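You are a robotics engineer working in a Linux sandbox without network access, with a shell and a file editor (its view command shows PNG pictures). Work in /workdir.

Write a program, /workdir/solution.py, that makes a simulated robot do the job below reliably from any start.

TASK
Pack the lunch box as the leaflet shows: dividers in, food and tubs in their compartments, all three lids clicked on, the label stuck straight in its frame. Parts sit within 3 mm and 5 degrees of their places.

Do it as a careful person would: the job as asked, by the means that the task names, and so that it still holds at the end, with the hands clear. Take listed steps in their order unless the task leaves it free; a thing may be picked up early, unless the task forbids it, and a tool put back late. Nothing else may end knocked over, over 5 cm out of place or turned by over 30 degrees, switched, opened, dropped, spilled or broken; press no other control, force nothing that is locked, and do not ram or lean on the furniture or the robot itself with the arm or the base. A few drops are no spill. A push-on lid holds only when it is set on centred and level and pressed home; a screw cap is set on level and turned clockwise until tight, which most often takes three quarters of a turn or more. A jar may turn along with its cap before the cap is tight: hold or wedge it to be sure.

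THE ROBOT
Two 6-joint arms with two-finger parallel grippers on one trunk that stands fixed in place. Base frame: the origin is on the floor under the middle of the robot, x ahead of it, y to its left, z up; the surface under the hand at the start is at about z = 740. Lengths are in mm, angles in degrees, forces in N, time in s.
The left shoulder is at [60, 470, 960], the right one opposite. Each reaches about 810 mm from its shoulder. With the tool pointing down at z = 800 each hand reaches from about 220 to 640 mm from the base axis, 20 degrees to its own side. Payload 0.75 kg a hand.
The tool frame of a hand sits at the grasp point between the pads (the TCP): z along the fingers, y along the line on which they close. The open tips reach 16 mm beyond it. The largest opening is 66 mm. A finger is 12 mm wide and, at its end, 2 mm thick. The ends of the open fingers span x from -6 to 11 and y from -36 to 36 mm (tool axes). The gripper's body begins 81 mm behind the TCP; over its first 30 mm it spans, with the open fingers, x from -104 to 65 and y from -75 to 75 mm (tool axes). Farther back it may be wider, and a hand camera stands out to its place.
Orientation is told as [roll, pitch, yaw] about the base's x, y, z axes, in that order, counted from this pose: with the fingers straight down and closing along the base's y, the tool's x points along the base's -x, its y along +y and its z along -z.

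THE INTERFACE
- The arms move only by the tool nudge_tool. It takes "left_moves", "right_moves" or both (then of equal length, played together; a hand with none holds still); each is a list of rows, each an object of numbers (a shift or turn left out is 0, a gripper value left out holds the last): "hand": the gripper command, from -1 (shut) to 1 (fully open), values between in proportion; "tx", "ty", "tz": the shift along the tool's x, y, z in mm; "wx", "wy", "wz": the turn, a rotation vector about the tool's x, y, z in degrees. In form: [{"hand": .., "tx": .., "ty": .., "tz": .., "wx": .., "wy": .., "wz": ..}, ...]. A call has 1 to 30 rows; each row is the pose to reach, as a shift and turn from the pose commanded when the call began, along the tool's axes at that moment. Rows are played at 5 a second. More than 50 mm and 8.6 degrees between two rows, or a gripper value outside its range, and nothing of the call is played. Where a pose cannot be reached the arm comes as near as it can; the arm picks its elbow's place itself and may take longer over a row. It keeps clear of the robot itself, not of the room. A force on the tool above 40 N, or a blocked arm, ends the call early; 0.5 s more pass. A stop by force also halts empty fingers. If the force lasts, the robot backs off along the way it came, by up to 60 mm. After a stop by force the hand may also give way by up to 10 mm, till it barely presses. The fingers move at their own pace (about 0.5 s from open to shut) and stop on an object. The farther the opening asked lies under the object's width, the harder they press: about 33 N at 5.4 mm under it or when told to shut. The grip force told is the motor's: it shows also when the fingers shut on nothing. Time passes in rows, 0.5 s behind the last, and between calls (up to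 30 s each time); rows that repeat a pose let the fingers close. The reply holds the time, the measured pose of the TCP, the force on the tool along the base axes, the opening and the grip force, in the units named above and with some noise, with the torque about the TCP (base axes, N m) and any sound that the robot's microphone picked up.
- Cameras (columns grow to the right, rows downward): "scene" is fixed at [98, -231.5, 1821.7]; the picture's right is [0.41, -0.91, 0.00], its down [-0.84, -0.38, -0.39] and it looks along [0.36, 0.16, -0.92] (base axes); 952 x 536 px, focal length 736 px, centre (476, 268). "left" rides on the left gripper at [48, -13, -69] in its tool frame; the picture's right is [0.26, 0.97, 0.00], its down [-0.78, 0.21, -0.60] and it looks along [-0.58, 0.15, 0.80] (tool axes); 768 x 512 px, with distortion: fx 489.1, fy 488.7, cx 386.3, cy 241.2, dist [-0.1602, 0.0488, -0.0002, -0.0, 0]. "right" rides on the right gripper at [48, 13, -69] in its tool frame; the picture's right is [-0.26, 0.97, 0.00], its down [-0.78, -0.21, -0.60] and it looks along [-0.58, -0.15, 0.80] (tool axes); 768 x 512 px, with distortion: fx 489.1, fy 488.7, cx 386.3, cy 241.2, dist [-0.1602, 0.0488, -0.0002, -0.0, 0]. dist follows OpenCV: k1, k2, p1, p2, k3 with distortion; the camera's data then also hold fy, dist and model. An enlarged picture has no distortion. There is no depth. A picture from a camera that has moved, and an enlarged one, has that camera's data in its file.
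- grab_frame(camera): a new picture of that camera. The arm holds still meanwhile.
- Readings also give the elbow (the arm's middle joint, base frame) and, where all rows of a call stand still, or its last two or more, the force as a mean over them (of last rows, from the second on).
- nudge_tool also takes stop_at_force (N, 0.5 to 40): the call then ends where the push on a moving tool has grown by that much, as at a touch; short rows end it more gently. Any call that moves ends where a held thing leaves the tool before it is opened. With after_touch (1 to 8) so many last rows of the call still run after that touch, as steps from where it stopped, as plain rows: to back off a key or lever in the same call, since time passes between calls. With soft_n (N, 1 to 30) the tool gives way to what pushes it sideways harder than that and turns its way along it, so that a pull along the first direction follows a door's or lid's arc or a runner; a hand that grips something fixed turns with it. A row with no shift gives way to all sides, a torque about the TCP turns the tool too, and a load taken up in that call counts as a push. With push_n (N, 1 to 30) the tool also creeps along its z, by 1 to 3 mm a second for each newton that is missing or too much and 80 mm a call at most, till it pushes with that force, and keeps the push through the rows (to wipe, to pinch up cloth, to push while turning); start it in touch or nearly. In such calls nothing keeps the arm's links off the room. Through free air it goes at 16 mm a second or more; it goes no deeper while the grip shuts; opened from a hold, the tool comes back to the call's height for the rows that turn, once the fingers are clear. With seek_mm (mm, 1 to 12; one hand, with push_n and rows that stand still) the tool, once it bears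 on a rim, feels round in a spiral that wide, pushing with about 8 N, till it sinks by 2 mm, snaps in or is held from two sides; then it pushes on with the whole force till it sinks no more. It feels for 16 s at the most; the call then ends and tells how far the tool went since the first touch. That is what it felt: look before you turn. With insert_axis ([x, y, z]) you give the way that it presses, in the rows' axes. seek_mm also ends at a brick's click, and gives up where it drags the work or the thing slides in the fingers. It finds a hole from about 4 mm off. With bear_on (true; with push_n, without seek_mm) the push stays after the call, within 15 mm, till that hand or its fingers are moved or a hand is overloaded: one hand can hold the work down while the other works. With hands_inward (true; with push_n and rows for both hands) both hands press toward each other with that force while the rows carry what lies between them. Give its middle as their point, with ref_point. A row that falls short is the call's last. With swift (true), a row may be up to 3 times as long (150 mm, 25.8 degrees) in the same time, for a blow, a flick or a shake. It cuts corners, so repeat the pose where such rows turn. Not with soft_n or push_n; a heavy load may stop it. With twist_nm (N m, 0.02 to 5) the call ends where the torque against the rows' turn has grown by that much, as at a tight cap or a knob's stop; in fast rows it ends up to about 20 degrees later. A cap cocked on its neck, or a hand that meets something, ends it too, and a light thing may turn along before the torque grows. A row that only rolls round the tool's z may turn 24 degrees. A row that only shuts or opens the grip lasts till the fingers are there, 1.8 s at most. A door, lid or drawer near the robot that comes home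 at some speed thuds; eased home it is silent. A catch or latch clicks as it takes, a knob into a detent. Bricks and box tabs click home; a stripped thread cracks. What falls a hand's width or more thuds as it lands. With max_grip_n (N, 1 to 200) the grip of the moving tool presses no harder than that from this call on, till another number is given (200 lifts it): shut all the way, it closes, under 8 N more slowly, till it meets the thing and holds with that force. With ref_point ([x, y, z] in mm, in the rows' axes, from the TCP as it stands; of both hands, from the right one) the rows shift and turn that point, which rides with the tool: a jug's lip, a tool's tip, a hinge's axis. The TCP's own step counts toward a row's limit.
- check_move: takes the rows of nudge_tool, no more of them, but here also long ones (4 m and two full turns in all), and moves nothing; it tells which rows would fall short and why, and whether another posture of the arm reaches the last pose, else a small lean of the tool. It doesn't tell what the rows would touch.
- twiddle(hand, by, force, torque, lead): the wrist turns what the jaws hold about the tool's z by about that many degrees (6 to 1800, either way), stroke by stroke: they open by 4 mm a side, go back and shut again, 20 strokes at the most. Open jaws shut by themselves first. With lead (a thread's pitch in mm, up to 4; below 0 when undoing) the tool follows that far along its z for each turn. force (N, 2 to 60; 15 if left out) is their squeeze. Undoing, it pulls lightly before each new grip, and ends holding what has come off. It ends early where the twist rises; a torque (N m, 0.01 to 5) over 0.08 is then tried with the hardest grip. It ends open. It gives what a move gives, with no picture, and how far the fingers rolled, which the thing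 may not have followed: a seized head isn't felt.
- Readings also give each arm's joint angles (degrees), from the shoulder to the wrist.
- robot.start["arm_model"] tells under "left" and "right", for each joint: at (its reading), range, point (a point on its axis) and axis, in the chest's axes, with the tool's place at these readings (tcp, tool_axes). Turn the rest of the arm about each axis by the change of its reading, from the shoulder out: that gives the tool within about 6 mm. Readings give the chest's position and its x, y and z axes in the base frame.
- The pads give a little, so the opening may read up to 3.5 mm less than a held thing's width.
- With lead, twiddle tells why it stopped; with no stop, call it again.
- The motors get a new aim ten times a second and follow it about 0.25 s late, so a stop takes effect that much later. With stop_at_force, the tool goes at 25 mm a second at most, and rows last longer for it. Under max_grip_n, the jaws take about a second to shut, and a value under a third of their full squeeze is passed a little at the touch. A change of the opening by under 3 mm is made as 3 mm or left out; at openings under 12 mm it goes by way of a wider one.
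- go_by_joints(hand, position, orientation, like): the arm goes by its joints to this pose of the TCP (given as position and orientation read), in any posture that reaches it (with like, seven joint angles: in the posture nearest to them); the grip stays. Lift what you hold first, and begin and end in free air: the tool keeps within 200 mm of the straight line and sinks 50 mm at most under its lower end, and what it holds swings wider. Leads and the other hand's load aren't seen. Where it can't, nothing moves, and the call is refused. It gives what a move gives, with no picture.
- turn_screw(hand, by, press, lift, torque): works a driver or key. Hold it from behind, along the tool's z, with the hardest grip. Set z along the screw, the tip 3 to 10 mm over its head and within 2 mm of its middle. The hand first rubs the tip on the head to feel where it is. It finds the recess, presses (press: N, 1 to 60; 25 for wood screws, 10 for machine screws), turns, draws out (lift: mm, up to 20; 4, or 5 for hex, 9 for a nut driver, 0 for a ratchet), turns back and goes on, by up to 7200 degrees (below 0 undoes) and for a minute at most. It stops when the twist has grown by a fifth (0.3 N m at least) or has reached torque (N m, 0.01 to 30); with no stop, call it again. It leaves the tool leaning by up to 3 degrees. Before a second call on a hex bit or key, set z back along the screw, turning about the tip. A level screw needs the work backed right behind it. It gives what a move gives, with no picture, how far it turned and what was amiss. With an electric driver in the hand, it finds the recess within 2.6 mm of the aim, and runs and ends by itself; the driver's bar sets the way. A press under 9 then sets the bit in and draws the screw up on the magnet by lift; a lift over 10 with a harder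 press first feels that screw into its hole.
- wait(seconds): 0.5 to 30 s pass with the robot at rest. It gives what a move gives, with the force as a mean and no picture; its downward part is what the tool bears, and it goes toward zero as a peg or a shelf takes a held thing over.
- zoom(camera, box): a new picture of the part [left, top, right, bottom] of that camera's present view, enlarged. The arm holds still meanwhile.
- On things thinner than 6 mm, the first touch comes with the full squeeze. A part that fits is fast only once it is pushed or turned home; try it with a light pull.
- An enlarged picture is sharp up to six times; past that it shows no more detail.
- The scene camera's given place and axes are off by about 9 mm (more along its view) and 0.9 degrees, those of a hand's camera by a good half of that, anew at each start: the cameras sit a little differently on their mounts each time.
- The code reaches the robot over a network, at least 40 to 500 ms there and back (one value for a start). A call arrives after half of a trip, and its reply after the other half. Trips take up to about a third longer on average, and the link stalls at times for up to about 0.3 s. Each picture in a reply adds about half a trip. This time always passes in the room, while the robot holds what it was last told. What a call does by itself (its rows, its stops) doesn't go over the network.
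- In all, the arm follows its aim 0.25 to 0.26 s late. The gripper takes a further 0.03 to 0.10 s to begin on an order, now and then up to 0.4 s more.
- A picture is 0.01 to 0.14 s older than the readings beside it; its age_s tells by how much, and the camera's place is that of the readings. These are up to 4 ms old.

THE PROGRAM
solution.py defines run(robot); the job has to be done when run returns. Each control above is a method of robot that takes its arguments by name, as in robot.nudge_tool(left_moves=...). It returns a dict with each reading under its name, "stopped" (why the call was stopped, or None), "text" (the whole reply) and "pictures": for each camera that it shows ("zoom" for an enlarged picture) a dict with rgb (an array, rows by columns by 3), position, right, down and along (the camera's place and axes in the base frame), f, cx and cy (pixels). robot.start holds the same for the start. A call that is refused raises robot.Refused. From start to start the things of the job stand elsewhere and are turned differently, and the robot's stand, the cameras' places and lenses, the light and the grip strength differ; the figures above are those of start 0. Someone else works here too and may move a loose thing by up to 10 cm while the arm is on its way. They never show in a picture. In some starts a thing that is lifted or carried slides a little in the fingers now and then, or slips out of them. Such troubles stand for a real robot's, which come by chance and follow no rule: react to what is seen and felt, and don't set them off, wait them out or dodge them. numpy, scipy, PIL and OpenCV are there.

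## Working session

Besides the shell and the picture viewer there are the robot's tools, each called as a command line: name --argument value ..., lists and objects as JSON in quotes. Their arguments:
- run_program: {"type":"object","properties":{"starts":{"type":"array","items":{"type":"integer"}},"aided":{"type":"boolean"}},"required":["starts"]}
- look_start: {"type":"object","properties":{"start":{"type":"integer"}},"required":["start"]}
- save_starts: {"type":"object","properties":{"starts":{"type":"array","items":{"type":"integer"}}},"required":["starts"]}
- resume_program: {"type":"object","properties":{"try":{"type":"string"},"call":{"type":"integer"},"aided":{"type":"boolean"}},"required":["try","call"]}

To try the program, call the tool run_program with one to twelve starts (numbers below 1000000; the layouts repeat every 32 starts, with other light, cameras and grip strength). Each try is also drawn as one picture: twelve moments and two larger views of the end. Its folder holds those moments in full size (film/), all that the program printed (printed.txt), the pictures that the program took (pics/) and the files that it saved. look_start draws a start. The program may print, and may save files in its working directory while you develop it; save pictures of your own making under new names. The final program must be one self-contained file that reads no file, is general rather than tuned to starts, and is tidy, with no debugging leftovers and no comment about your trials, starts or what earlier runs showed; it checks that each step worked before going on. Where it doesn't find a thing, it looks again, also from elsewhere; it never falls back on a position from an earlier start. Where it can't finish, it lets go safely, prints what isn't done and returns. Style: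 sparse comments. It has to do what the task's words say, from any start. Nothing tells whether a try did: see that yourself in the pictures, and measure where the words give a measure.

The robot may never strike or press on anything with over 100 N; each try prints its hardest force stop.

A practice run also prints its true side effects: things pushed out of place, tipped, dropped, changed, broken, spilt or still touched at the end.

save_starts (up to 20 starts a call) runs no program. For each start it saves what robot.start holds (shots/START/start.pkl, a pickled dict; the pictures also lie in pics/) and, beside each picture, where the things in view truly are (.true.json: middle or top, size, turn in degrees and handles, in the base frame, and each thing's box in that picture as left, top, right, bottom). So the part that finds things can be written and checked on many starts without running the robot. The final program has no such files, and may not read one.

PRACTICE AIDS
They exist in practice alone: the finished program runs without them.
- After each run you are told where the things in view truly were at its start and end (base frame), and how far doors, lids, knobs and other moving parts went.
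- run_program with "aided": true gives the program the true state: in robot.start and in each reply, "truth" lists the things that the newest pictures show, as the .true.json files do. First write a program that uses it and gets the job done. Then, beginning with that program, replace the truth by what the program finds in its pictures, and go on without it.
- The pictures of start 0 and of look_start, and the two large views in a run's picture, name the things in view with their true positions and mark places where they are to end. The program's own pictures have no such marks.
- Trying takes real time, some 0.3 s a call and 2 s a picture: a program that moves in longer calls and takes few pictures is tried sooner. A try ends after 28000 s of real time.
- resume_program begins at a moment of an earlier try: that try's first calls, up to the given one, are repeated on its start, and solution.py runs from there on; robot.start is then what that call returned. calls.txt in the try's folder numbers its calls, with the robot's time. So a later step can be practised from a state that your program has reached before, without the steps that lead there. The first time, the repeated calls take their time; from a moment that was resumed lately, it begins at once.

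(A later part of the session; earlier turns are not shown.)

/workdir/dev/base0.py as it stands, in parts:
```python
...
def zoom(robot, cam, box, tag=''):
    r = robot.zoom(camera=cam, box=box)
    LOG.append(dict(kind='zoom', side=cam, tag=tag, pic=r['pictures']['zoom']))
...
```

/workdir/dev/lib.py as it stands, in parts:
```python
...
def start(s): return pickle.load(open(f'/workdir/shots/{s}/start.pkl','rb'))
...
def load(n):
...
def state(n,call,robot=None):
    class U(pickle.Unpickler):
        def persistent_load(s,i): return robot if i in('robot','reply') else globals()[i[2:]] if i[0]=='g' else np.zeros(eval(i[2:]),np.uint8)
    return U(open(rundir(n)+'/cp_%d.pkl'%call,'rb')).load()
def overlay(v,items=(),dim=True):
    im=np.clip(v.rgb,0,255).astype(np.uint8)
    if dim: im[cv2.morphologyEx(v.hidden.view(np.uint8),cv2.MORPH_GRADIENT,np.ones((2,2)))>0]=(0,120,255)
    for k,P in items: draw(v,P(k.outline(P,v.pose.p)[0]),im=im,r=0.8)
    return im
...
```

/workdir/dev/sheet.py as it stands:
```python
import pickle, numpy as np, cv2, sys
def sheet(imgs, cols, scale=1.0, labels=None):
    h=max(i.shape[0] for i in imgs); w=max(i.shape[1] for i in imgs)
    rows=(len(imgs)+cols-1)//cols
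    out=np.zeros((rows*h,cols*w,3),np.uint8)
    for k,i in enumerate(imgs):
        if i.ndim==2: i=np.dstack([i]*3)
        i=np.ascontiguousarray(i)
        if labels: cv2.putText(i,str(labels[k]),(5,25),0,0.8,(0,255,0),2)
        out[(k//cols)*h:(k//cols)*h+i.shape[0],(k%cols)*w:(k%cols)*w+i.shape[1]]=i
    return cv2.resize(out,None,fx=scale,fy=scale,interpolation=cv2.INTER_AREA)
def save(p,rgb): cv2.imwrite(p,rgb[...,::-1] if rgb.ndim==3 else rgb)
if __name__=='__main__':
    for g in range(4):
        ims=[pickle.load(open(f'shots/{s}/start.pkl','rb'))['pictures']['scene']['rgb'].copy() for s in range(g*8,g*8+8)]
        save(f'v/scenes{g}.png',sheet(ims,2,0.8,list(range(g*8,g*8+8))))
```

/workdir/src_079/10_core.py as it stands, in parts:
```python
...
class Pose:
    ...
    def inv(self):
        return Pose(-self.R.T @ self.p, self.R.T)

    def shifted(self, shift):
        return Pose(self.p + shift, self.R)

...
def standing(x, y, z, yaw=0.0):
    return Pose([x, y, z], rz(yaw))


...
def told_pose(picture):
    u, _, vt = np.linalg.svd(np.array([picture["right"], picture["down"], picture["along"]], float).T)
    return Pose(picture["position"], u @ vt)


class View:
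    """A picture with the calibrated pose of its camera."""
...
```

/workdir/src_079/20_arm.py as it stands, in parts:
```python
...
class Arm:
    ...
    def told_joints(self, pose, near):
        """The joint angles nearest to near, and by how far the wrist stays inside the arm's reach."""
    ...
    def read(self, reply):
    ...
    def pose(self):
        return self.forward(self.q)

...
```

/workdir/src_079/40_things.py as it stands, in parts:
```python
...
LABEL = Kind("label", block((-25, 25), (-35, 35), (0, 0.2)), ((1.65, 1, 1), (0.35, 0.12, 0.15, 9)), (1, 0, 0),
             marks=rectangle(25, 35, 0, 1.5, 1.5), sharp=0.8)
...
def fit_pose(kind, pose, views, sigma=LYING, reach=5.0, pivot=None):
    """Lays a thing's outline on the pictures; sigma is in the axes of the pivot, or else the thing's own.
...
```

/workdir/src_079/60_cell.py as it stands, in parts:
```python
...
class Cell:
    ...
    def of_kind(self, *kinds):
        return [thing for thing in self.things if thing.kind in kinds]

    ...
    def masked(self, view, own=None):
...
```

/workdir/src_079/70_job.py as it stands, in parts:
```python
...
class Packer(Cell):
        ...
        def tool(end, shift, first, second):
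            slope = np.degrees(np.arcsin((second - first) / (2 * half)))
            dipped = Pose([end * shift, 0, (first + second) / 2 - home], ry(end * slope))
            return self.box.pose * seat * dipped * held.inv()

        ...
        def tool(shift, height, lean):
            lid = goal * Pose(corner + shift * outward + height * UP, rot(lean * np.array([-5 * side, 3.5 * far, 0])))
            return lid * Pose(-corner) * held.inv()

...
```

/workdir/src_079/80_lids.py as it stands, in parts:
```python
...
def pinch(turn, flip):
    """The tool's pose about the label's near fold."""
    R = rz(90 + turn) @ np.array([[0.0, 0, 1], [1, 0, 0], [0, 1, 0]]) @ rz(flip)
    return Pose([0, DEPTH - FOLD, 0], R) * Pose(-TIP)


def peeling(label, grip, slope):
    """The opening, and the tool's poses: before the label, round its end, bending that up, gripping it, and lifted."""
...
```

```bash
cd /workdir && cat src/40_things.py
```

```text
# ---------------------------------------------------------------- things

FLOOR = 4.0
TRAY = np.array([144.0, 84.5, 12.0])
HANDLES = (-78, 78)
LYING = np.array([6.0, 6.0, 0.01, 0.01, 0.01, 8.0])


def block(xs, ys, zs):
    return np.array(list(itertools.product(xs, ys, zs)), float)


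def turned(*rings):
    return np.vstack([circle(radius, z, 48)[0] for radius, z in rings])


def lump(a, b, height, power, upright):
    """A superellipsoid."""
    ring = circle(1, 0, 48)[0]
    ring = ring / (np.abs(ring) ** power).sum(1, keepdims=True) ** (1 / power) * [a, b, 0]
    return np.vstack([ring * (1 - abs(t) ** upright) ** (1 / upright) + UP * (1 + t) * height / 2
                      for t in np.sin(np.linspace(-1.45, 1.45, 13))])


def silhouette(hull, eye, step):
    """The outline of a convex body, seen from a place."""
    middle = hull.mean(0)
    rays = unit(hull - eye)
    sight = unit(rays.mean(0))
    side = unit(np.cross(sight, [0.3, 0.9, 0.1]))
    depth = norm(middle - eye) / np.maximum(rays @ sight, 0.1)
    flat = rays @ np.array([side, np.cross(sight, side)]).T * depth[:, None]
    order = cv2.convexHull(np.float32(flat), returnPoints=False).ravel()
    order = np.r_[order, order[0]]
    way = np.r_[0, np.cumsum(np.linalg.norm(np.diff(flat[order], axis=0), axis=1))]
    marks = np.arange(step / 2, way[-1], step)
    points = np.column_stack([np.interp(marks, way, hull[order, k]) for k in range(3)])
    along = unit(np.diff(hull[order], axis=0))[np.searchsorted(way, marks) - 1]
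    outward = unit(np.cross(along, points - eye))
    outward *= np.sign(((points - middle) * outward).sum(1))[:, None]
    return np.stack([points, outward, np.cross(unit(points - eye), outward)])


class Kind:
    """A convex shape that stands on its origin and is gripped across its y.

    colour: red against the table's brightness, green over red and blue over red, then how far each of these and its
    mottling may stray. channels: the mix of colours in which it is brighter than its ground, by at least contrast.
    marks: edges to use in place of its silhouette. rough: how far its true outline strays, in mm. sharp: the share of
    its outline that has to lie on edges. hold: the height of the grip. width: the opening that the fingers read on it.
    """

    def __init__(self, name, hull, colour=None, channels=(0, 0, -1), contrast=0.2, marks=None, rough=1.0,
                 sharp=None, round=False, squeeze=200.0, hold=14.0, width=2.0):
        self.name, self.hull, self.colour, self.channels, self.contrast = name, hull, colour, channels, contrast
        self.marks, self.rough, self.round, self.squeeze, self.hold = marks, rough, round, squeeze, hold
        self.half, self.height = np.ptp(hull[:, :2], axis=0) / 2, hull[:, 2].max()
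        self.corner = 0.0 if len(hull) == 8 else self.half[1] * (1.0 if round else 0.6)
        self.level = self.height / 2 if marks is None else marks[0, 0, 2]
        self.boxed, self.width, self.sharp = self, width, sharp or 0.3 + 0.3 / rough ** 2

    def outline(self, pose, eye):
        """In the thing's own axes."""
        if self.marks is not None:
            return self.marks
        return silhouette(self.hull, pose.inv()(eye), 1.0 + self.half[0] / 60)

    def image(self, rgb, brightness):
        return rgb @ np.float32(self.channels) / np.float32(brightness * self.contrast)

    def traced(self, view, pose):
        """The pose nearby at which the outline lies on the picture's edges, or None."""
        pose, fitting, visible = fit_pose(self, pose, [view], reach=2.5)
        dbg("      traced", self.name, pose.p, "%.1f fit %.2f vis %.2f like %.2f" % (pose.yaw, fitting, visible, self.likeness(view, pose)), truth_of("", pose.p))
        needed = 0.8 if self is BIG_LID and pose.p[2] < TABLE + 10 else self.sharp
        return pose if fitting > needed and visible > 0.2 else None

    def likeness(self, view, pose):
        """How well the colour at a pose suits this kind, from 0 to 1."""
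        ring = circle(1, 0, 16)[0] * np.r_[self.half, 0]
        points = pose(np.vstack([ring * part for part in (0.5, 0.6, 0.7)]) + UP * 0.85 * self.height)
        uv = view.project(points[view.shows(points)])
        if self.colour is None or len(uv) < 8:
            return float(self.colour is None)
        colours = np.array([view.sample(view.rgb[..., k], uv) for k in range(3)]) + 3
        r, g, b = np.median(colours, 1)
        mottle = np.divide(*np.percentile(colours.sum(0), (85, 15)))
        miss = np.log(np.array([r / view.brightness, g / r, b / r, mottle]) / (*self.colour[0], 1)) / self.colour[1]
        return float(np.exp(-0.5 * miss @ miss))


class Divider(Kind):
    """Known by its bright top face and its ends."""

    def __init__(self, name, length):
        a = length / 2
        super().__init__(name, block((-a, a), (-1.5, 1.5), (0, 40)), ((0.75, 0.36, 0.23), (0.6, 0.35, 0.6, 9)),
                         (1, -1, 0), 0.1, rectangle(a, 1.5, 40, 0.7, 2.5), hold=23)

    def outline(self, pose, eye):
        sides = silhouette(self.hull, pose.inv()(eye), 1.5)
        return joined([self.marks, sides[:, (np.abs(sides[0, :, 0]) > self.half[0] - 0.01) & (sides[0, :, 2] > 5)]])

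    def slid(self, view, pose, reach):
        """Its long edges fit anywhere along it. Returns the shift at which its ends fit too, how well, and the gain."""
        fits = [fit_pose(self, pose * Pose([x, 0, 0]), [view], [2, 1.5, 0.01, 0.01, 0.01, 0.7], 2.5)
                for x in sorted(range(-reach, reach + 1, 4), key=abs)]
        best, fitting, _ = max(fits, key=lambda fit: fit[1] - 0.002 * norm(fit[0].p - pose.p))
        return Pose([pose.inv()(best.p)[0], 0, 0]), fitting, fitting - fits[0][1]

    def traced(self, view, pose):
        pose = super().traced(view, pose)
        shift, fitting, _ = self.slid(view, pose, 32) if pose else (None, 0, 0)
        return super().traced(view, pose * shift) if fitting > 0.8 else None


class Crumbed(Kind):
    """Known by how vivid it is, which its shadow doesn't change."""

    def image(self, rgb, brightness):
        return vividness(rgb, 2, brightness) / 0.25

    def foot(self, view, pose):
        """Where a round one's foot points if it has tumbled, else None. The foot alone is free of crumbs."""
        middle, scale = pose(UP * self.height / 2), view.pixels_per_mm(pose.p)
        vivid = np.uint8(self.image(view.rgb, view.brightness) > 1.6)
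        body = np.float32(cv2.erode(vivid * ~view.hidden, np.ones((5, 5))))

        def blurred(image, mm):
            total, weight = (cv2.GaussianBlur(part, (0, 0), mm * scale) for part in (image * body, body))
            return total / (weight + 1e-3)

        level = np.log(view.rgb[..., :2].sum(2) + 20)
        grain = blurred(np.abs(blurred(level, 0.25) - blurred(level, 0.6)), 1.2)
        ways = unit(np.array([heading(137.5 * k) * np.sqrt(1 - z * z) + UP * z
                              for k, z in enumerate(np.linspace(-1, 1, 1500))]))
        facing = ways @ unit(view.pose.p - middle)
        uv = view.project(middle + self.half[0] * ways)
        shown = (facing > 0.1) & (view.sample(body, uv, 0) > 0.99)
        if shown.sum() < 150:
            return None
        grain = view.sample(grain, uv[shown])
        smooth = np.clip(2 - 5 * grain / np.percentile(grain, 90), -1, 1) * facing[shown] ** 0.5
        scores = (ways @ ways[shown].T > 0.55) @ smooth / shown.sum()
        dbg("      foot", ways[scores.argmax()], "%.3f" % scores.max(), shown.sum())
        return ways[scores.argmax()] if scores.max() > 0.008 else None


class Glazed(Kind):
    """Known from above by its upper half, since the lower one mirrors the ground."""

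    def outline(self, pose, eye):
        eye = pose.inv()(eye)
        return silhouette(self.hull[self.hull[:, 2] > 0.51 * self.height * (unit(eye)[2] > 0.82)], eye, 1.5)


class ClearLid(Kind):
    """Its edges are bright or dark by what they mirror, so only their direction counts."""

    def outline(self, pose, eye):
        return joined([self.marks, silhouette(self.hull * 0.965, pose.inv()(eye), 1.5)])

    def traced(self, view, pose):
        down, across = np.gradient(cv2.GaussianBlur(self.image(view.rgb, view.brightness), (0, 0), 1.5))
        lines = np.dstack([down ** 2 - across ** 2, -2 * down * across]) / (down ** 2 + across ** 2 + 0.015)[..., None]
        lines = cv2.GaussianBlur(lines, (0, 0), 1.2) * ~view.hidden[..., None]
        points, _, along = placed(pose, self.outline(pose, view.pose.p))
        u, v = unit(view.project(points + along) - view.project(points)).T
        steps = np.arange(-12, 12.1, 0.75)
        shifts = block(steps, steps, range(-3, 4))
        met = cv2.remap(lines, np.float32(view.project(points + shifts[:, None])), None, cv2.INTER_LINEAR)
        scores = (met * np.column_stack([u * u - v * v, 2 * u * v])).sum(2).mean(1)
        shift = shifts[scores.argmax()]
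        dbg("      traced", shift, "%.2f of %.2f" % (scores.max(), view.shows(points + shift).mean()))
        needed = 0.48 * max(0.4, view.shows(points + shift).mean())
        return pose.shifted(shift * [1, 1, 0]) if scores.max() > needed else None


class Lidded(Kind):
    """A clear lid over the box, known by being cooler in colour than all round it."""

    def __init__(self, name, hull, hold):
        super().__init__(name, hull, rough=1.3, round=True, squeeze=12.0, hold=hold, width=55.2)
        self.level = self.height - 5.5

    def outline(self, pose, eye):
        return silhouette(self.hull[self.hull[:, 2] >= self.height - 11] * [0.96, 0.96, 1], pose.inv()(eye), 1.5)

    def image(self, rgb, brightness):
        return -vividness(rgb, 2, brightness) / 0.05


class OpenBox(Kind):
    def outline(self, pose, eye):
        return rim_lines(pose.inv()(eye))


class Band(Kind):
    """The label's red band, without its lettering."""

    def image(self, rgb, brightness):
        return cv2.morphologyEx(vividness(rgb, 1, brightness), cv2.MORPH_CLOSE, np.ones((9, 9))).clip(0.15) / 0.25


def vividness(rgb, channel, brightness):
    return (rgb[..., 0] - rgb[..., channel]) / (rgb[..., 0] + rgb[..., channel] + np.float32(0.1 * brightness))


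LONG = Divider("long divider", 239)
SHORT = Divider("short divider", 170)
CROQUETTE = Crumbed("croquette", lump(34, 26.2, 28.5, 2.5, 2.8) + [0.6, -1.1, 0],
                    ((1.25, 0.56, 0.2), (0.4, 0.25, 0.6, 2)), rough=3, squeeze=4.0, width=43.2)
RIB = Glazed("rib", lump(31.1, 19.4, 29, 4.7, 3.9) + [0.2, 0.2, 0], ((0.52, 0.5, 0.46), (0.5, 0.4, 0.5, 3)),
             rough=2, squeeze=4.0, width=36.0)
BITE = Crumbed("chicken bite", lump(17.9, 17.9, 27, 2, 2.7), ((0.9, 0.48, 0.22), (0.4, 0.25, 0.6, 2)),
               rough=3, round=True, squeeze=4.0, width=31.8)
ROLL = Kind("rice roll", turned((18.5, 0), (18.5, 22)), ((1.5, 1, 1), (0.3, 0.1, 0.12, 1.5)), (0, 0, 1),
            marks=circle(17.7, 22, 80), round=True, squeeze=4.0, hold=15, width=32.5)
RADISH = Kind("radish tub", turned((22, 0), (25, 30)), ((1.48, 1.01, 0.84), (0.3, 0.1, 0.22, 0.5)), (0, 1, -1), 0.08,
              circle(24.8, 30, 100), sharp=0.5, round=True, squeeze=8.0, hold=22, width=47.5)
SAUCE = Kind("sauce tub", RADISH.hull, ((0.64, 0.36, 0.28), (0.5, 0.35, 0.5, 1)), (1, -0.5, -0.5), 0.1,
             RADISH.marks, round=True, squeeze=8.0, hold=22, width=47.5)
TUB_LID = ClearLid("tub lid", turned((29, 0), (29, 11)), ((1.03, 1, 1), (0.25, 0.06, 0.08, 0.2)),
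                   (0.33, 0.34, 0.33), 0.03, circle(25.7, 10.5, 100),
                   rough=1.3, round=True, squeeze=12.0, hold=7, width=55.2)
TUB_LID.boxed = Lidded("tub lid", TUB_LID.hull, TUB_LID.hold)
CAPPED_TUB = Lidded("closed tub", turned((22, 0), (29, 24), (29, 35)), 31)
BIG_LID = Kind("big lid", block((-127, 127), (-92.5, 92.5), (0, 12)), None, (0, 0.3, 0.7), 0.12,
               frame_marks(32.3, 42.3, 12), hold=22.5, width=13.1)
LABEL = Kind("label", block((-25, 25), (-35, 35), (0, 0.2)), ((1.65, 1, 1), (0.35, 0.12, 0.15, 9)), (1, 0, 0),
             marks=rectangle(25, 35, 0, 1.5, 1.5), sharp=0.8)
BAND = Band("band", block((-25, 25), (-8.55, 8.55), (0, 0.2)), marks=rectangle(25, 8.55, 0, 1, 1))
CLOSED_BOX = Kind("box", block((-127, 127), (-92.5, 92.5), (0, 53.5)), None, BIG_LID.channels, BIG_LID.contrast,
                  frame_marks(32.3, 42.3, 53.5))
LUNCH_BOX = OpenBox("box", block((-123, 123), (-88.5, 88.5), (0, 50)), None, (0.33, 0.34, 0.33), 0.12, RIM_LINE)


class Thing:
    """Its place is in the box's axes; so is its seat, once it lies in the box."""

    def __init__(self, kind, x=0.0, y=0.0, z=FLOOR, yaw=0.0):
        self.kind, self.place = kind, standing(x, y, z, yaw)
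        self.box = self.seat = self.last = self.foot = None
        self.tries = self.placings = self.dips = self.falls = self.limit = 0
        self.balks = []

    @property
    def pose(self):
        return self.box.pose * self.seat if self.box else self.seat

    @property
    def slotted(self):
        return bool(self.box) and isinstance(self.kind, Divider)

    @property
    def look(self):
        return self.kind.boxed if self.box else self.kind

    def put(self, pose, box=None):
        self.box, self.seat = box, box.pose.inv() * pose if box else pose

    def lose(self, where=None):
        self.last = self.pose if where is None else Pose(where, (self.pose or self.last).R)
        self.put(None)

    def dislike(self, arm, q):
        """What speaks against a posture in which it has already failed to go into the box."""
        return sum(15 for other, joints in self.balks if other is arm and np.abs(q - joints).max() < 25)

    def shown(self, view):
        """The share of its outline that a view shows."""
        return view.shows(self.pose(self.look.outline(self.pose, view.pose.p)[0])).mean()

    def miss(self):
        """How far it lies from its place, in mm and in degrees."""
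        if not self.box:
            return np.inf, np.inf
        shift, turn = norm((self.seat.p - self.place.p)[:2]), abs(wrap(self.seat.yaw - self.place.yaw, 180))
        if self.foot is not None:
            return shift, 90
        return (0, 0) if self.slotted and shift < 2.8 and turn < 1 else (shift, turn * (not self.kind.round))


def search(view, kind, centre, half, floor, yaw=0.0, turn=90.0, expected=False):
    """Likely poses of a thing that stands within a rectangle of the table, each with a score of at most 1.

    Where the thing is expected, its colour counts for less and nearness to the middle for a little.
    """
    step, found, eye = 1.5, [], view.pose.p
    half = np.broadcast_to(half, 2)
    counts = np.ceil(half / 90).astype(int)
    tile = half / counts
    reach = int(norm(kind.half) / step) + 16
    yaws = [0] if kind.round else yaw + np.linspace(-turn, turn, 2 * int(turn * kind.half.max() / kind.rough / 130) + 3)
    image = kind.image(view.rgb, view.brightness)
    # Squaring a direction makes it the same as its opposite.
    power = 2 if isinstance(kind, ClearLid) else 1
    for index in itertools.product(*map(range, counts)):
        middle = np.r_[centre[:2] - half + (2 * np.array(index) + 1) * tile, floor + kind.level]
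        top, seen, grid = view.flat(image, middle[:2], tile + reach * step, middle[2], step)
        seen = np.float32(cv2.erode(seen.view(np.uint8), np.ones((3, 3))))
        if not seen.any():
            continue
        blur = max(0.8, 0.6 * kind.rough)
        slope = np.dstack(np.gradient(cv2.GaussianBlur(top, (0, 0), blur))) @ np.complex64([1, 1j])
        slope = (slope / (np.abs(slope) + 0.2 / blur)) ** power * seen
        best, best_yaw = np.zeros(top.shape), np.zeros(top.shape)
        for angle in yaws:
            pose = standing(*middle[:2], floor, angle)
            outline = placed(pose, kind.outline(pose, eye))
            # At this coarse step a thin bright line looks wider than it is.
            outline[0] += 0.6 * outline[1]
            points, beside, ahead = (eye + (p - eye) * (middle[2] - eye[2]) / (p[:, 2:] - eye[2])
                                     for p in (outline[0], outline[0] + outline[1], outline[0] + outline[2]))
            outward = np.cross(unit(ahead - points), UP)
            inward = (outward @ [1, 1j, 0] * np.sign(((points - beside) * outward).sum(1))) ** power
            ends = np.abs(outline[1] @ pose.R[:, 0]) > 0.5
            weight = (1 + ends * len(ends) / max(1, ends.sum()) * isinstance(kind, Divider))
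            kernel = np.zeros((3, 2 * reach + 1, 2 * reach + 1), np.float32)
            cells = tuple(np.clip(np.round((points - middle)[:, :2] / step).astype(int) + reach, 0, 2 * reach).T)
            for layer, values in zip(kernel, (inward.real, inward.imag, 1)):
                np.add.at(layer, cells, values * weight / weight.sum())
            score = cv2.filter2D(slope.real.copy(), -1, kernel[0]) + cv2.filter2D(slope.imag.copy(), -1, kernel[1])
            score /= np.sqrt(np.maximum(cv2.filter2D(seen, -1, kernel[2]), 0.2))
            best_yaw[score > best] = angle
            best = np.maximum(best, score)
        best -= 0.05 * expected * (((grid - middle)[..., :2] / tile) ** 2).sum(-1)
        peaks = (best == cv2.dilate(best, np.ones((7, 7)))) & (best > 0.15)
        for i, j in np.argwhere(peaks[reach:-reach, reach:-reach]) + reach:
            pose = standing(*grid[i, j, :2], floor, best_yaw[i, j])
            found.append((best[i, j] * max(0.35 * expected, kind.likeness(view, pose)) ** 0.5, pose))
    return sorted(found, key=lambda entry: -entry[0])


def fit_pose(kind, pose, views, sigma=LYING, reach=5.0, pivot=None):
    """Lays a thing's outline on the pictures; sigma is in the axes of the pivot, or else the thing's own.

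    Returns the pose, the share of the outline in sight that lies on an edge, and the share in sight.
    """
    pivot = pivot or pose
    rest = pivot.inv() * pose

    def moved(x):
        return pivot * Pose(x[:3], rot(x[3:6])) * rest

    def grown(outline, x):
        return placed(moved(x), np.stack([outline[0] + x[6] * outline[1], outline[1], outline[2]]))

    scale = max(view.pixels_per_mm(pose.p) for view in views)
    images = [cv2.GaussianBlur(kind.image(view.rgb, view.brightness), (0, 0), max(0.5, 0.2 * kind.rough * scale))
              for view in views]
    sigma = np.r_[sigma[:3], np.multiply(sigma[3:], 0.001 if kind.round else 1), 0.1 * kind.rough]
    x, least = np.zeros(7), 0.3 / max(1.0, 0.25 * kind.rough * scale)
    for mm in (reach, max(reach / 2, kind.rough), kind.rough, kind.rough):
        outlines = [kind.outline(moved(x), view.pose.p) for view in views]
        parts = [(view, image, least, lambda y, outline=outline: grown(outline, y))
                 for view, image, outline in zip(views, images, outlines)]
        x, _, hits, in_sight = fit_edges(parts, sigma, [max(2.0, round(mm * scale))], x,
                                         max(0.6, 0.6 * (kind.rough - 1) * scale))
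    dbg('      fit', kind.name, x, hits, in_sight) if globals().get('VERBOSE') else 0
    return moved(x), hits / max(in_sight, 10), in_sight / sum(outline.shape[1] for outline in outlines)
```

```bash
cd /workdir && grep -h -E "label plan|  label |pinch" runs/080_start325/dev.txt runs/080_start357/dev.txt | cut -c1-190; cat > dev/probe.py <<'E'
import numpy as np
def run(robot):
    print(robot.start["text"][:900])
    r = robot.grab_frame(camera="right")
    print([(t["name"], t.get("centre"), {k: v for k, v in t.items() if k not in ("name", "centre", "box")}) for t in r["truth"] if "label" in t["name"]])
    r = robot.zoom(camera="scene", box=[560, 100, 952, 400])
    print([(t["name"], t.get("centre")) for t in r["truth"] if "label" in t["name"]])
E
cp dev/probe.py solution.py
```

```text
[670] label plan (np.float64(1.6114023359231142), 0) (35, 75)
[674]    label [-2.54  0.36  0.84 -0.04 -0.07  0.01] fit 1.00 vis 0.81 [([508.0, -510.0, 815.0], -89.0, 0)]
[679]    pinch [-2.37 -0.29 -3.09  0.06  0.5  -0.01] 19.0 [([508.0, -510.0, 815.0], -89.0, 0)]
[681]    pinched [ 0.2  -0.31 -0.17  0.07 -0.   -0.  ] 0.0 [([510.0, -510.0, 822.0], -89.0, 0)]
[606] label plan (np.float64(1.610567465525449), 0) (35, 75)
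[610]    label [-3.04 -0.49  1.19 -0.12 -0.08 -0.05] fit 0.98 vis 0.86 [([508.0, -510.0, 815.0], -89.0, 0)]
[617]    pinch [-2.6  -0.61 -4.75 -0.17  0.76  0.08] 18.9 [([508.0, -510.0, 815.0], -89.0, 0)]
[619]    pinched [ 0.26 -0.84  0.67 -0.25  0.06  0.08] 0.0 [([511.0, -510.0, 822.0], -89.0, 0)]
```

resume_program --try "runs/079_start421" --call 641 --aided true

```text
start 421: the program ran to its end; ended at 1202 s after 2 calls; force stops 1, the hardest at 41 N; side effects: lb label is still touched; picture: runs/081_start421/film.png
truly, at the start (base frame, mm): cream lunch box middle [299.0, -238.0, 765.0], turned -85.0 degrees; long divider middle [515.0, -206.0, 766.0], turned -102.0 degrees; short divider middle [446.0, -192.0, 766.0], turned -102.0 degrees; short divider middle [480.0, -199.0, 766.0], turned -102.0 degrees; small croquette middle [338.0, 209.0, 759.0], turned -84.0 degrees; glazed rib middle [349.0, 109.0, 758.0], turned -84.0 degrees; rice roll slice middle [358.0, 14.0, 755.0], turned -84.0 degrees; rice roll slice middle [282.0, 7.0, 755.0], turned -84.0 degrees; chicken bite middle [261.0, 205.0, 758.0], turned -84.0 degrees; chicken bite middle [267.0, 139.0, 758.0], turned -84.0 degrees; chicken bite middle [274.0, 72.0, 758.0], turned -84.0 degrees; radish tub middle [622.0, 123.0, 755.0], turned 12.0 degrees; sauce tub middle [474.0, 216.0, 755.0], turned -62.0 degrees; lunch box label middle [508.0, -510.0, 815.0], turned -89.0 degrees; round tub lid middle [488.0, 2.0, 745.0], turned -18.0 degrees; round tub lid middle [518.0, 116.0, 745.0], turned -173.0 degrees
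truly, at the end (base frame, mm): cream lunch box middle [307.0, -234.0, 765.0], turned -85.0 degrees; long divider middle [307.0, -234.0, 764.0], turned -85.0 degrees; short divider middle [311.0, -274.0, 764.0], turned -175.0 degrees; short divider middle [303.0, -193.0, 764.0], turned -175.0 degrees; small croquette middle [342.0, -149.0, 759.0], turned -85.0 degrees; glazed rib middle [350.0, -230.0, 758.0], turned -85.0 degrees; rice roll slice middle [276.0, -154.0, 755.0], turned -94.0 degrees; rice roll slice middle [238.0, -160.0, 755.0], turned -59.0 degrees; chicken bite middle [378.0, -328.0, 758.0], turned -106.0 degrees; chicken bite middle [340.0, -313.0, 758.0], turned -122.0 degrees; chicken bite middle [372.0, -289.0, 758.0], turned -138.0 degrees; radish tub middle [264.0, -238.0, 759.0], turned -26.0 degrees; sauce tub middle [272.0, -318.0, 759.0], turned -115.0 degrees; lunch box label middle [510.0, -510.0, 818.0], turned -89.0 degrees; round tub lid middle [264.0, -238.0, 773.0], turned 48.0 degrees; round tub lid middle [272.0, -318.0, 773.0], turned 133.0 degrees
time_s: 1201.5
left_position: [273.5, 529.0, 1064.9]
left_orientation: [-1.6, 0.3, 15.2]
left_ft_force: [-0.9, -0.5, -1.0]
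left_ft_torque: [-0.02, 0.03, 0.04]
left_width: 66.0
left_finger_force: 0.0
left_joint angles: [-16.9, -25.8, 0.0, 114.2, 1.6, 92.0, -1.7]
left_elbow: [-13.9, 447.9, 1255.8]
right_position: [480.9, -510.3, 814.3]
right_orientation: [-52.7, -0.3, 90.5]
right_ft_force: [-1.6, -0.7, 1.9]
right_ft_torque: [-0.03, 0.04, 0.05]
right_width: 19.5
right_finger_force: 1.9
right_joint angles: [-9.2, 21.3, 0.0, 139.1, -14.4, -33.6, -83.7]
right_elbow: [223.1, -496.0, 1217.8]
right joints allow a turn about the tool's z of: [260.0, -90.0]
chest position: [0.2, 0.1, 960.1]
chest axes: [[1.0, 0.0001, 0.0], [-0.0001, 1.0, -0.0001], [0.0, 0.0001, 1.0]]
stops so far: 1, the hardest at 41 N
stopped in row 1 (right hand): the force on the tool passed its limit at 41 N (the readings are 
[('lunch box label', [510.0, -510.0, 818.0], {'size': [50.0, 70.0, 0.0], 'yaw': -89.0, 'tilt': 7, 'foot_top_z': [815.0, 820.0]})]
[('lunch box label', [510.0, -510.0, 818.0])]
```

```bash
cd /workdir && cat runs/081_start421/printed.txt | tail -5 | cut -c1-700; ls runs/081_start421/pics | tail -4; python3 - <<'E'
from PIL import Image
import glob
fs=sorted(glob.glob('runs/081_start421/pics/*.png'))[-2:]
im=Image.new('RGB',(1400,512))
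x=0
for f in fs:
    a=Image.open(f).convert('RGB'); a=a.resize((int(a.width*480/a.height),480)); im.paste(a,(x,0)); x+=a.width
im.save('v/a.png')
E
```

```text
chest axes: [[1.0, 0.0001, 0.0], [-0.0001, 1.0, -0.0001], [0.0, 0.0001, 1.0]]
stops so far: 1, the hardest at 41 N
stopped in row 1 (right hand): the force on the tool passed its limit at 41 N (the readings are 
[('lunch box label', [510.0, -510.0, 818.0], {'size': [50.0, 70.0, 0.0], 'yaw': -89.0, 'tilt': 7, 'foot_top_z': [815.0, 820.0]})]
[('lunch box label', [510.0, -510.0, 818.0])]
696_right.json
696_right.png
697_zoom.json
697_zoom.png
```

View /workdir/v/a.png

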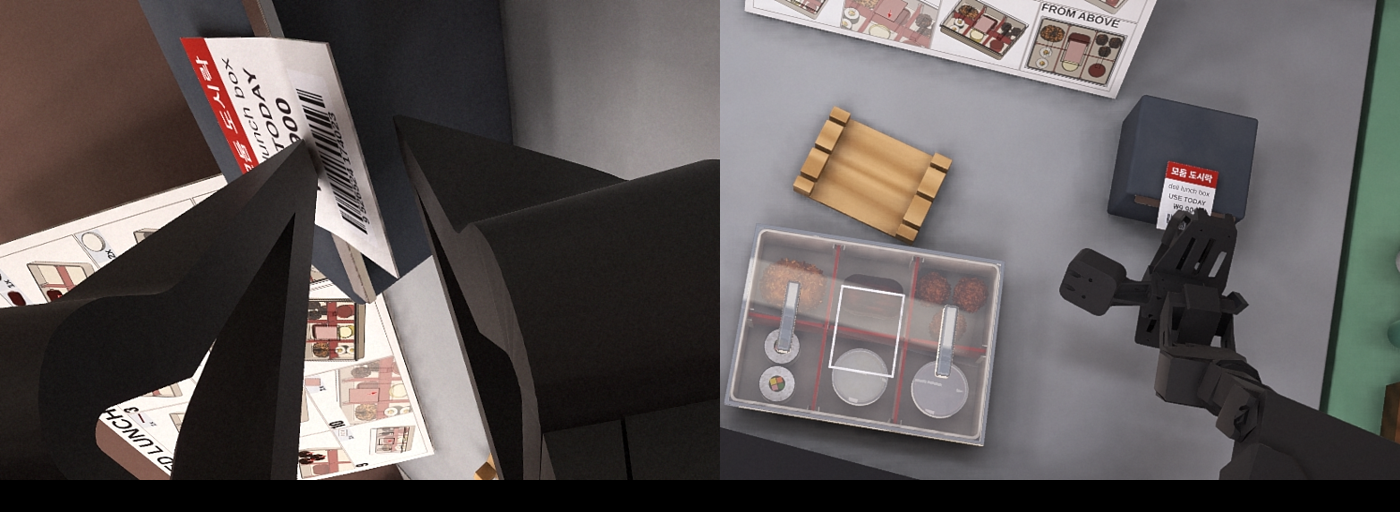

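```bash
cd /workdir && cat dev/lib.py | head -40; python3 - <<'E'
exec(open('/workdir/dev/lib.py').read())
import json
from PIL import Image
np.set_printoptions(precision=1,suppress=True)
mount=Pose([48,13,-69],np.array([[-0.26,0.97,0],[-0.78,-0.21,-0.6],[-0.58,-0.15,0.8]]).T)
for f in ('079_start421/pics/692_right','079_start421/pics/705_right','081_start421/pics/696_right'):
    j=json.load(open('runs/%s.json'%f)); j['rgb']=np.array(Image.open('runs/%s.png'%f).convert('RGB'))
    cam=told_pose(j); tool=cam*mount.inv()
    print(f,'tcp',tool.p,'z',tool.R[:,2]*100)
    v=View(j,cam,np.ones(3))
    best=[]
    for dx in (-10,0,10):
      for dy in (-10,0,10):
        for dz in (-10,0,10):
          g=standing(508+dx,-510+dy,815+dz,-89)
          p,fi,vi=fit_pose(LABEL,g,[v],[8,8,8,3,3,3],9.0)
          best.append((fi,p.p,p.yaw,p.tilt))
    for b in sorted(best,key=lambda b:-b[0])[:2]: print('   ',b)
print([x.p for x in peeling(standing(508,-510,815,-89),pinch(0,180),35)[1:]])
E
```

```text
import sys, glob, pickle, os, json
sys.path.insert(0,'/workdir/dev')
exec(''.join(open(f).read() for f in sorted(glob.glob('/workdir/src/*.py'))), globals())
from sheet import sheet, save
np.set_printoptions(precision=2, suppress=True, linewidth=200)
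def start(s): return pickle.load(open(f'/workdir/shots/{s}/start.pkl','rb'))
def truth(s):
    seen={}
    for c in ('scene','left','right'):
        for t in json.load(open(f'/workdir/shots/{s}/pics/000_{c}.true.json'))['things']: seen[(t['name'],tuple(t['centre']))]=t
    return list(seen.values())
def rundir(n):
    return sorted(glob.glob(f'/workdir/runs/{int(n):03d}_*'))[0] if str(n).isdigit() else sorted(glob.glob(f'/workdir/runs/{n}*'))[0]
def load(n):
    d=rundir(n); f=open(d+'/log.pkl','rb'); L=[]
    while True:
        try: L.append(pickle.load(f))
        except EOFError: break
    files=sorted(glob.glob(d+'/pics/*.png'),key=lambda s:int(os.path.basename(s).split('_')[0])); by={}
    for x in files: by.setdefault(x.split('_')[-1][:-4],[]).append(x)
    for name,kw,r in L:
        for c,p in r['pictures'].items(): p['file']=by[c].pop(0)
    return L
def rgb(p):
    p=dict(p); p['rgb']=cv2.imread(p['file'])[...,::-1].copy(); return p
class Done(BaseException): pass
class Replay:
    class Refused(Exception): pass
    def __init__(s,n):
        s.L=load(n); s.n=0; s.start=s.get(0)
    def get(s,i):
        r=dict(s.L[i][2]); r['pictures']={c:rgb(p) for c,p in r['pictures'].items()}; return r
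    def __getattr__(s,name):
        def call(**kw):
            s.n+=1
            if s.n>=len(s.L) or s.L[s.n][0]!=name: raise Done(f'diverged at {s.n} {name}')
            return s.get(s.n)
        return call
class Still:
    def __init__(s,st): s.start=st
079_start421/pics/692_right tcp [ 452.  -512.4  823.6] z [ 79.    0.1 -61.2]
    (0.8311688311688312, array([ 511.5, -517.3,  810.3]), -90.1805204669235, 1.2806227860543105)
    (0.8311688311688312, array([ 511.6, -517.3,  810.3]), -90.18035428790843, 1.2797545783401092)
079_start421/pics/705_right tcp [ 455.8 -513.   824.2] z [ 79.7  -0.1 -60.3]
    (0.8441558441558441, array([ 514. , -517.5,  809.8]), -89.89534296462396, 1.0561850001274937)
    (0.8441558441558441, array([ 514. , -517.5,  809.8]), -89.89486640145118, 1.057244660380056)
081_start421/pics/696_right tcp [ 480.7 -509.8  814.1] z [ 79.5   0.7 -60.6]
    (0.7077922077922078, array([ 517.3, -516.8,  811.5]), -89.83403820522847, 3.4347995397286843)
    (0.7077922077922078, array([ 517.2, -516.8,  811.5]), -89.8312959565515, 3.4056713526793785)
[array([ 454. , -508.4,  834.2]), array([ 472. , -508.1,  821.6]), array([ 472. , -508.1,  831.7]), array([ 472.5, -508.1,  831.7]), array([ 472.5, -508.1,  853.7])]
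```

```bash
cd /workdir && cat > solution.py <<'E'
import numpy as np
def run(robot):
    s = robot.start
    print([s["right_" + k] for k in ("position", "orientation", "ft_force", "width", "joint angles")], s["stopped"])
    r = robot.grab_frame(camera="right")
    print([(t.get("centre"), t["yaw"], t["tilt"]) for t in r["truth"] if "label" in t["name"]])
    r = robot.zoom(camera="scene", box=[560, 100, 952, 400])
    print([(t.get("centre"), t["yaw"], t["tilt"]) for t in r["truth"] if "label" in t["name"]])
E
```

```text
(no output)
```

resume_program --try "runs/079_start421" --call 640 --aided true

```text
start 421: the program ran to its end; ended at 1201 s after 2 calls; force stops 0; side effects: lb label is still touched; picture: runs/082_start421/film.png
truly, at the start (base frame, mm): cream lunch box middle [299.0, -238.0, 765.0], turned -85.0 degrees; long divider middle [515.0, -206.0, 766.0], turned -102.0 degrees; short divider middle [446.0, -192.0, 766.0], turned -102.0 degrees; short divider middle [480.0, -199.0, 766.0], turned -102.0 degrees; small croquette middle [338.0, 209.0, 759.0], turned -84.0 degrees; glazed rib middle [349.0, 109.0, 758.0], turned -84.0 degrees; rice roll slice middle [358.0, 14.0, 755.0], turned -84.0 degrees; rice roll slice middle [282.0, 7.0, 755.0], turned -84.0 degrees; chicken bite middle [261.0, 205.0, 758.0], turned -84.0 degrees; chicken bite middle [267.0, 139.0, 758.0], turned -84.0 degrees; chicken bite middle [274.0, 72.0, 758.0], turned -84.0 degrees; radish tub middle [622.0, 123.0, 755.0], turned 12.0 degrees; sauce tub middle [474.0, 216.0, 755.0], turned -62.0 degrees; lunch box label middle [508.0, -510.0, 815.0], turned -89.0 degrees; round tub lid middle [488.0, 2.0, 745.0], turned -18.0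 degrees; round tub lid middle [518.0, 116.0, 745.0], turned -173.0 degrees
truly, at the end (base frame, mm): cream lunch box middle [307.0, -234.0, 765.0], turned -85.0 degrees; long divider middle [307.0, -234.0, 764.0], turned -85.0 degrees; short divider middle [311.0, -274.0, 764.0], turned -175.0 degrees; short divider middle [303.0, -193.0, 764.0], turned -175.0 degrees; small croquette middle [342.0, -149.0, 759.0], turned -85.0 degrees; glazed rib middle [350.0, -230.0, 758.0], turned -85.0 degrees; rice roll slice middle [276.0, -154.0, 755.0], turned -94.0 degrees; rice roll slice middle [238.0, -160.0, 755.0], turned -59.0 degrees; chicken bite middle [378.0, -328.0, 758.0], turned -106.0 degrees; chicken bite middle [340.0, -313.0, 758.0], turned -122.0 degrees; chicken bite middle [372.0, -289.0, 758.0], turned -138.0 degrees; radish tub middle [264.0, -238.0, 759.0], turned -26.0 degrees; sauce tub middle [272.0, -318.0, 759.0], turned -115.0 degrees; lunch box label middle [509.0, -510.0, 819.0], turned -89.0 degrees; round tub lid middle [264.0, -238.0, 773.0], turned 48.0 degrees; round tub lid middle [272.0, -318.0, 773.0], turned 133.0 degrees
[[479.7, -510.0, 813.6], [-52.5, -0.4, 90.2], [-27.1, -0.2, 19.1], 19.1, [-9.0, 21.3, 0.0, 139.2, -13.8, -33.3, -83.8]] None
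[([509.0, -510.0, 819.0], -89.0, 21)]
[([509.0, -510.0, 819.0], -89.0, 21)]
```

resume_program --try "runs/079_start421" --call 655 --aided true

```text
start 421: the program ran to its end; ended at 1227 s after 2 calls; force stops 1, the hardest at 41 N; side effects: lb label feed is still touched; lb label is still touched; picture: runs/083_start421/film.png
truly, at the start (base frame, mm): cream lunch box middle [299.0, -238.0, 765.0], turned -85.0 degrees; long divider middle [515.0, -206.0, 766.0], turned -102.0 degrees; short divider middle [446.0, -192.0, 766.0], turned -102.0 degrees; short divider middle [480.0, -199.0, 766.0], turned -102.0 degrees; small croquette middle [338.0, 209.0, 759.0], turned -84.0 degrees; glazed rib middle [349.0, 109.0, 758.0], turned -84.0 degrees; rice roll slice middle [358.0, 14.0, 755.0], turned -84.0 degrees; rice roll slice middle [282.0, 7.0, 755.0], turned -84.0 degrees; chicken bite middle [261.0, 205.0, 758.0], turned -84.0 degrees; chicken bite middle [267.0, 139.0, 758.0], turned -84.0 degrees; chicken bite middle [274.0, 72.0, 758.0], turned -84.0 degrees; radish tub middle [622.0, 123.0, 755.0], turned 12.0 degrees; sauce tub middle [474.0, 216.0, 755.0], turned -62.0 degrees; lunch box label middle [508.0, -510.0, 815.0], turned -89.0 degrees; round tub lid middle [488.0, 2.0, 745.0], turned -18.0 degrees; round tub lid middle [518.0, 116.0, 745.0], turned -173.0 degrees
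truly, at the end (base frame, mm): cream lunch box middle [307.0, -234.0, 765.0], turned -85.0 degrees; long divider middle [307.0, -234.0, 764.0], turned -85.0 degrees; short divider middle [311.0, -274.0, 764.0], turned -175.0 degrees; short divider middle [303.0, -193.0, 764.0], turned -175.0 degrees; small croquette middle [342.0, -149.0, 759.0], turned -85.0 degrees; glazed rib middle [350.0, -230.0, 758.0], turned -85.0 degrees; rice roll slice middle [276.0, -154.0, 755.0], turned -94.0 degrees; rice roll slice middle [238.0, -160.0, 755.0], turned -59.0 degrees; chicken bite middle [378.0, -328.0, 758.0], turned -106.0 degrees; chicken bite middle [340.0, -313.0, 758.0], turned -122.0 degrees; chicken bite middle [372.0, -289.0, 758.0], turned -138.0 degrees; radish tub middle [264.0, -238.0, 759.0], turned -26.0 degrees; sauce tub middle [272.0, -318.0, 759.0], turned -115.0 degrees; lunch box label middle [511.0, -510.0, 819.0], turned -89.0 degrees; round tub lid middle [264.0, -238.0, 773.0], turned 48.0 degrees; round tub lid middle [272.0, -318.0, 773.0], turned 133.0 degrees
[[494.0, -509.1, 818.3], [-52.8, -0.5, 90.9], [-5.9, 0.2, 4.6], 9.3, [-8.8, 21.6, 0.0, 136.4, -15.5, -31.3, -82.2]] None
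[([511.0, -510.0, 819.0], -89.0, 0)]
[([511.0, -510.0, 819.0], -89.0, 0)]
```

```bash
cd /workdir && sed -n 40,80p dev/lib.py | cut -c1-170; grep -n "def restored" -A14 dev/wrap.py | cut -c1-170; grep -n "def fit_edges" -A42 src/10_core.py
```

```text
    def __init__(s,st): s.start=st
def draw(view,P,col=(0,255,0),im=None,r=1):
    im=np.clip(view.rgb,0,255).astype(np.uint8) if im is None else im
    for u in view.project(np.reshape(P,(-1,3))):
        if np.abs(u).max()<5000: cv2.circle(im,tuple(np.round(u*16).astype(int).tolist()),int(16*r),col,-1,cv2.LINE_AA,4)
    return im

def true_scene(s):
    st=start(s); p=st['pictures']['scene']; v=View(p,told_pose(p))
    ts=[t for t in json.load(open(f'/workdir/shots/{s}/pics/000_scene.true.json'))['things'] if 'box' in t and max(t['size'])<75]
    X=np.array([t['centre'] for t in ts]); uv=np.array([[(t['box'][0]+t['box'][2])/2,(t['box'][1]+t['box'][3])/2] for t in ts])
    x=solve(lambda y:(v.project(X,v.pose.nudged(y))-uv).ravel()/0.6,np.zeros(6),[9,9,12,1,1,1],scale=2.0,rounds=8)[0]
    return v.pose.nudged(x)

def dbg(*a): print(*a)
def checkpoint(s): pass
def truth_of(*a): return ''
def pic(n,call):
    f=glob.glob(rundir(n)+'/pics/%03d_*.png'%call)[0]; p=json.load(open(f[:-3]+'json')) if os.path.exists(f[:-3]+'json') else {}
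    return f
def views(n):
    L=load(n); f=open(rundir(n)+'/views.pkl','rb'); out={}; src=open(rundir(n)+'/solution.py').read()
    first=int(src.split('\n_CALL=')[1].split()[0]) if '\n_CALL=' in src else 0
    class Lazy(dict):
        def __getitem__(s,k):
            c,p,R,h,w=dict.__getitem__(s,k); r=L[c-first][2]; v=View(rgb(list(r['pictures'].values())[0]),Pose(p,R),w)
            v.hidden=np.unpackbits(h)[:v.hidden.size].reshape(v.hidden.shape).astype(bool); v.truth=r.get('truth'); v.name=list(r['pictures'])[0]+str(L[c-first][1].get('c
    out=Lazy()
    while True:
        try: e=pickle.load(f); out[e[0]]=e
        except EOFError: return out
def state(n,call,robot=None):
    class U(pickle.Unpickler):
        def persistent_load(s,i): return robot if i in('robot','reply') else globals()[i[2:]] if i[0]=='g' else np.zeros(eval(i[2:]),np.uint8)
    return U(open(rundir(n)+'/cp_%d.pkl'%call,'rb')).load()
def overlay(v,items=(),dim=True):
    im=np.clip(v.rgb,0,255).astype(np.uint8)
    if dim: im[cv2.morphologyEx(v.hidden.view(np.uint8),cv2.MORPH_GRADIENT,np.ones((2,2)))>0]=(0,120,255)
    for k,P in items: draw(v,P(k.outline(P,v.pose.p)[0]),im=im,r=0.8)
    return im
def edgeview(v,k,P,mm=3,crop=None,scale=1):
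26:def restored():
27-    s = globals().get('_STATE')
28-    if s: _R[0].n = _CALL
29-    return s and _U(_io.BytesIO(_zlib.decompress(_b64.b64decode(s)))).load()
30-class _Log:
31-    def __init__(s, robot):
32-        s._r = robot; s.start = robot.start; s.Refused = robot.Refused; s.n = 0; s.truth = robot.start.get('truth'); s.t = 0
33-        s._f = open('log.pkl', 'wb'); s._put('start', {}, robot.start)
34-    def _put(s, name, kw, r):
35-        r = dict(r); r['pictures'] = {c: {k: v for k, v in p.items() if k != 'rgb'} for c, p in r.get('pictures', {}).items()}
36-        _pickle.dump((name, kw, r), s._f); s._f.flush()
37-    def __getattr__(s, name):
38-        def call(**kw):
39-            try: r = getattr(s._r, name)(**kw)
40-            except s.Refused as e: print('   <refused>', name, e, kw if name[0] == 'g' else ''); raise
274:def fit_edges(parts, sigma, reaches, x=None, slack=0.6):
275-    """Fits parameters so that outlines meet the edges in pictures.
276-
277-    Each part is (view, image, least step, outline as a function of the parameters). Returns the parameters,
278-    their information, how many points lie on an edge and how many are in sight.
279-    """
280-    x = np.zeros(len(sigma)) if x is None else x
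281-    info, hits, in_sight = np.zeros((len(x), len(x))), 0, 0
282-    for reach in reaches:
283-        marks = [view.edges(image, outline(x), reach, least) for view, image, least, outline in parts]
284-        scale = max(slack, reach / 5)
285-
286-        def residual(y):
287-            return np.concatenate([((part[0].project(part[3](y)[0][ok]) - uv[ok]) * normal[ok]).sum(1)
288-                                   for part, (ok, uv, normal, _) in zip(parts, marks)]) / scale
289-
290-        in_sight = sum(int(mark[3].sum()) for mark in marks)
291-        if sum(mark[0].sum() for mark in marks) < 4:
292-            return x, 0 * info, 0, in_sight
293-        x, info = solve(residual, x, sigma, scale=1.0, rounds=2)
294-        hits = int((np.abs(residual(x)) < 2).sum())
295-    return x, info, hits, in_sight
```

```bash
cd /workdir && cat > dev/lab421.py <<'E'
exec(open('/workdir/dev/lib.py').read())
from PIL import Image
c=state('080_start421',341); arm=c.right; arm.offset=arm.calibrated; label=c.of_kind(LABEL)[0]
print('label',label.pose.p,label.pose.yaw)
ims=[]
for f in ('692','705'):
    f='runs/079_start421/pics/%s_right'%f
    j=json.load(open(f+'.json')); j['rgb']=np.array(Image.open(f+'.png').convert('RGB'))
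    arm.q=arm.told_joints(told_pose(j)*arm.told_mount.inv(),np.array([-9,21,139,-14,-33,-84.]))[0]; arm.width=arm.gap=18.7
    v=c.masked(View(j,arm.pose*arm.mount,arm.white),arm)
    for d in ([0,0,0],[3,0,0],[-3,0,0],[0,3,0],[0,-3,0],[0,0,3],[0,0,-3],[5,0,3],[-5,0,-3]):
        g=label.pose.shifted(d)
        p,fi,vi=fit_pose(LABEL,g,[v],[4,4,3,0.5,0.5,2],9.0)
        print(d,p.p,'%.1f fit %.2f vis %.2f'%(p.yaw,fi,vi))
        if d==[0,0,0]: ims.append(overlay(v,[(LABEL,p),(LABEL,g)]))
save('v/a.png',np.hstack(ims))
E
python3 dev/lab421.py
```

```text
label [ 513.83 -503.34  815.5 ] -87.9222499667442
[0, 0, 0] [ 525.37 -499.49  808.76] -87.0 fit 0.89 vis 0.80
[3, 0, 0] [ 526.57 -499.24  808.29] -87.0 fit 0.89 vis 0.80
[-3, 0, 0] [ 523.83 -499.81  809.37] -86.9 fit 0.89 vis 0.80
[0, 3, 0] [ 531.49 -498.26  806.35] -87.3 fit 0.92 vis 0.81
[0, -3, 0] [ 531.34 -498.29  806.41] -87.3 fit 0.93 vis 0.81
[0, 0, 3] [ 511.2  -503.74  817.01] -87.9 fit 0.99 vis 0.79
[0, 0, -3] [ 531.43 -498.26  806.38] -87.3 fit 0.93 vis 0.81
[5, 0, 3] [ 511.3  -503.71  816.98] -87.9 fit 0.98 vis 0.79
[-5, 0, -3] [ 524.06 -499.76  809.28] -86.9 fit 0.89 vis 0.80
[0, 0, 0] [ 513.52 -503.58  815.7 ] -87.1 fit 0.87 vis 0.81
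[3, 0, 0] [ 513.68 -503.9   816.36] -87.6 fit 1.00 vis 0.81
[-3, 0, 0] [ 513.51 -502.61  813.71] -85.8 fit 0.94 vis 0.81
[0, 3, 0] [ 513.65 -503.92  816.37] -87.6 fit 1.00 vis 0.81
[0, -3, 0] [ 533.33 -498.51  805.68] -87.0 fit 0.94 vis 0.82
[0, 0, 3] [ 513.59 -503.94  816.39] -87.6 fit 1.00 vis 0.81
[0, 0, -3] [ 533.42 -498.48  805.65] -87.0 fit 0.94 vis 0.82
[5, 0, 3] [ 522.35 -502.97  815.22] -86.9 fit 0.79 vis 0.79
[-5, 0, -3] [ 526.61 -499.9   808.4 ] -86.6 fit 0.87 vis 0.81
```

```bash
cd /workdir && ls runs | cut -c1-3 | uniq -c | awk '{printf "%s:%s ",$2,$1}'; echo; ls runs/*/dev.txt | wc -l; ls runs/*/views.pkl | wc -l; grep -l "left the tool" runs/*/dev.txt runs/*/printed.txt | head -40 | tr '\n' ' '; df -h /workdir | tail -1; nproc
```

```text
003:1 004:1 005:3 006:1 007:1 008:1 009:1 010:1 011:1 012:3 013:1 014:1 015:1 016:1 017:1 018:1 019:1 020:3 021:1 022:1 023:1 024:1 025:1 026:1 027:1 028:1 029:1 030:1 031:1 032:1 033:2 034:1 035:1 036:1 037:4 038:6 040:5 041:12 042:12 043:12 044:1 045:12 046:6 047:6 048:6 049:4 050:6 051:12 052:1 053:4 054:6 055:12 058:1 059:1 060:12 066:1 067:1 068:1 069:4 070:1 071:1 072:12 073:12 074:1 075:12 076:12 077:12 078:1 079:12 080:5 081:1 082:1 083:1 
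240
231
runs/038_start0/dev.txt runs/038_start37/dev.txt runs/040_start26/dev.txt runs/041_start18/dev.txt runs/041_start21/dev.txt runs/041_start46/dev.txt runs/042_start12/dev.txt runs/042_start26/dev.txt runs/042_start37/dev.txt runs/042_start46/dev.txt runs/045_start0/dev.txt runs/045_start19/dev.txt runs/051_start0/dev.txt runs/051_start10/dev.txt runs/051_start13/dev.txt runs/051_start25/dev.txt runs/054_start33/dev.txt runs/055_start67/dev.txt runs/055_start69/dev.txt runs/060_start103/dev.txt runs/060_start105/dev.txt runs/060_start109/dev.txt runs/060_start76/dev.txt runs/069_start203/dev.txt runs/070_start203/dev.txt runs/072_start200/dev.txt runs/072_start230/dev.txt runs/073_start153/dev.txt runs/074_start115/dev.txt runs/075_start158/dev.txt runs/075_start169/dev.txt runs/076_start171/dev.txt runs/080_start421/dev.txt /dev/vda        252G   23G   59G  29% /
2
```

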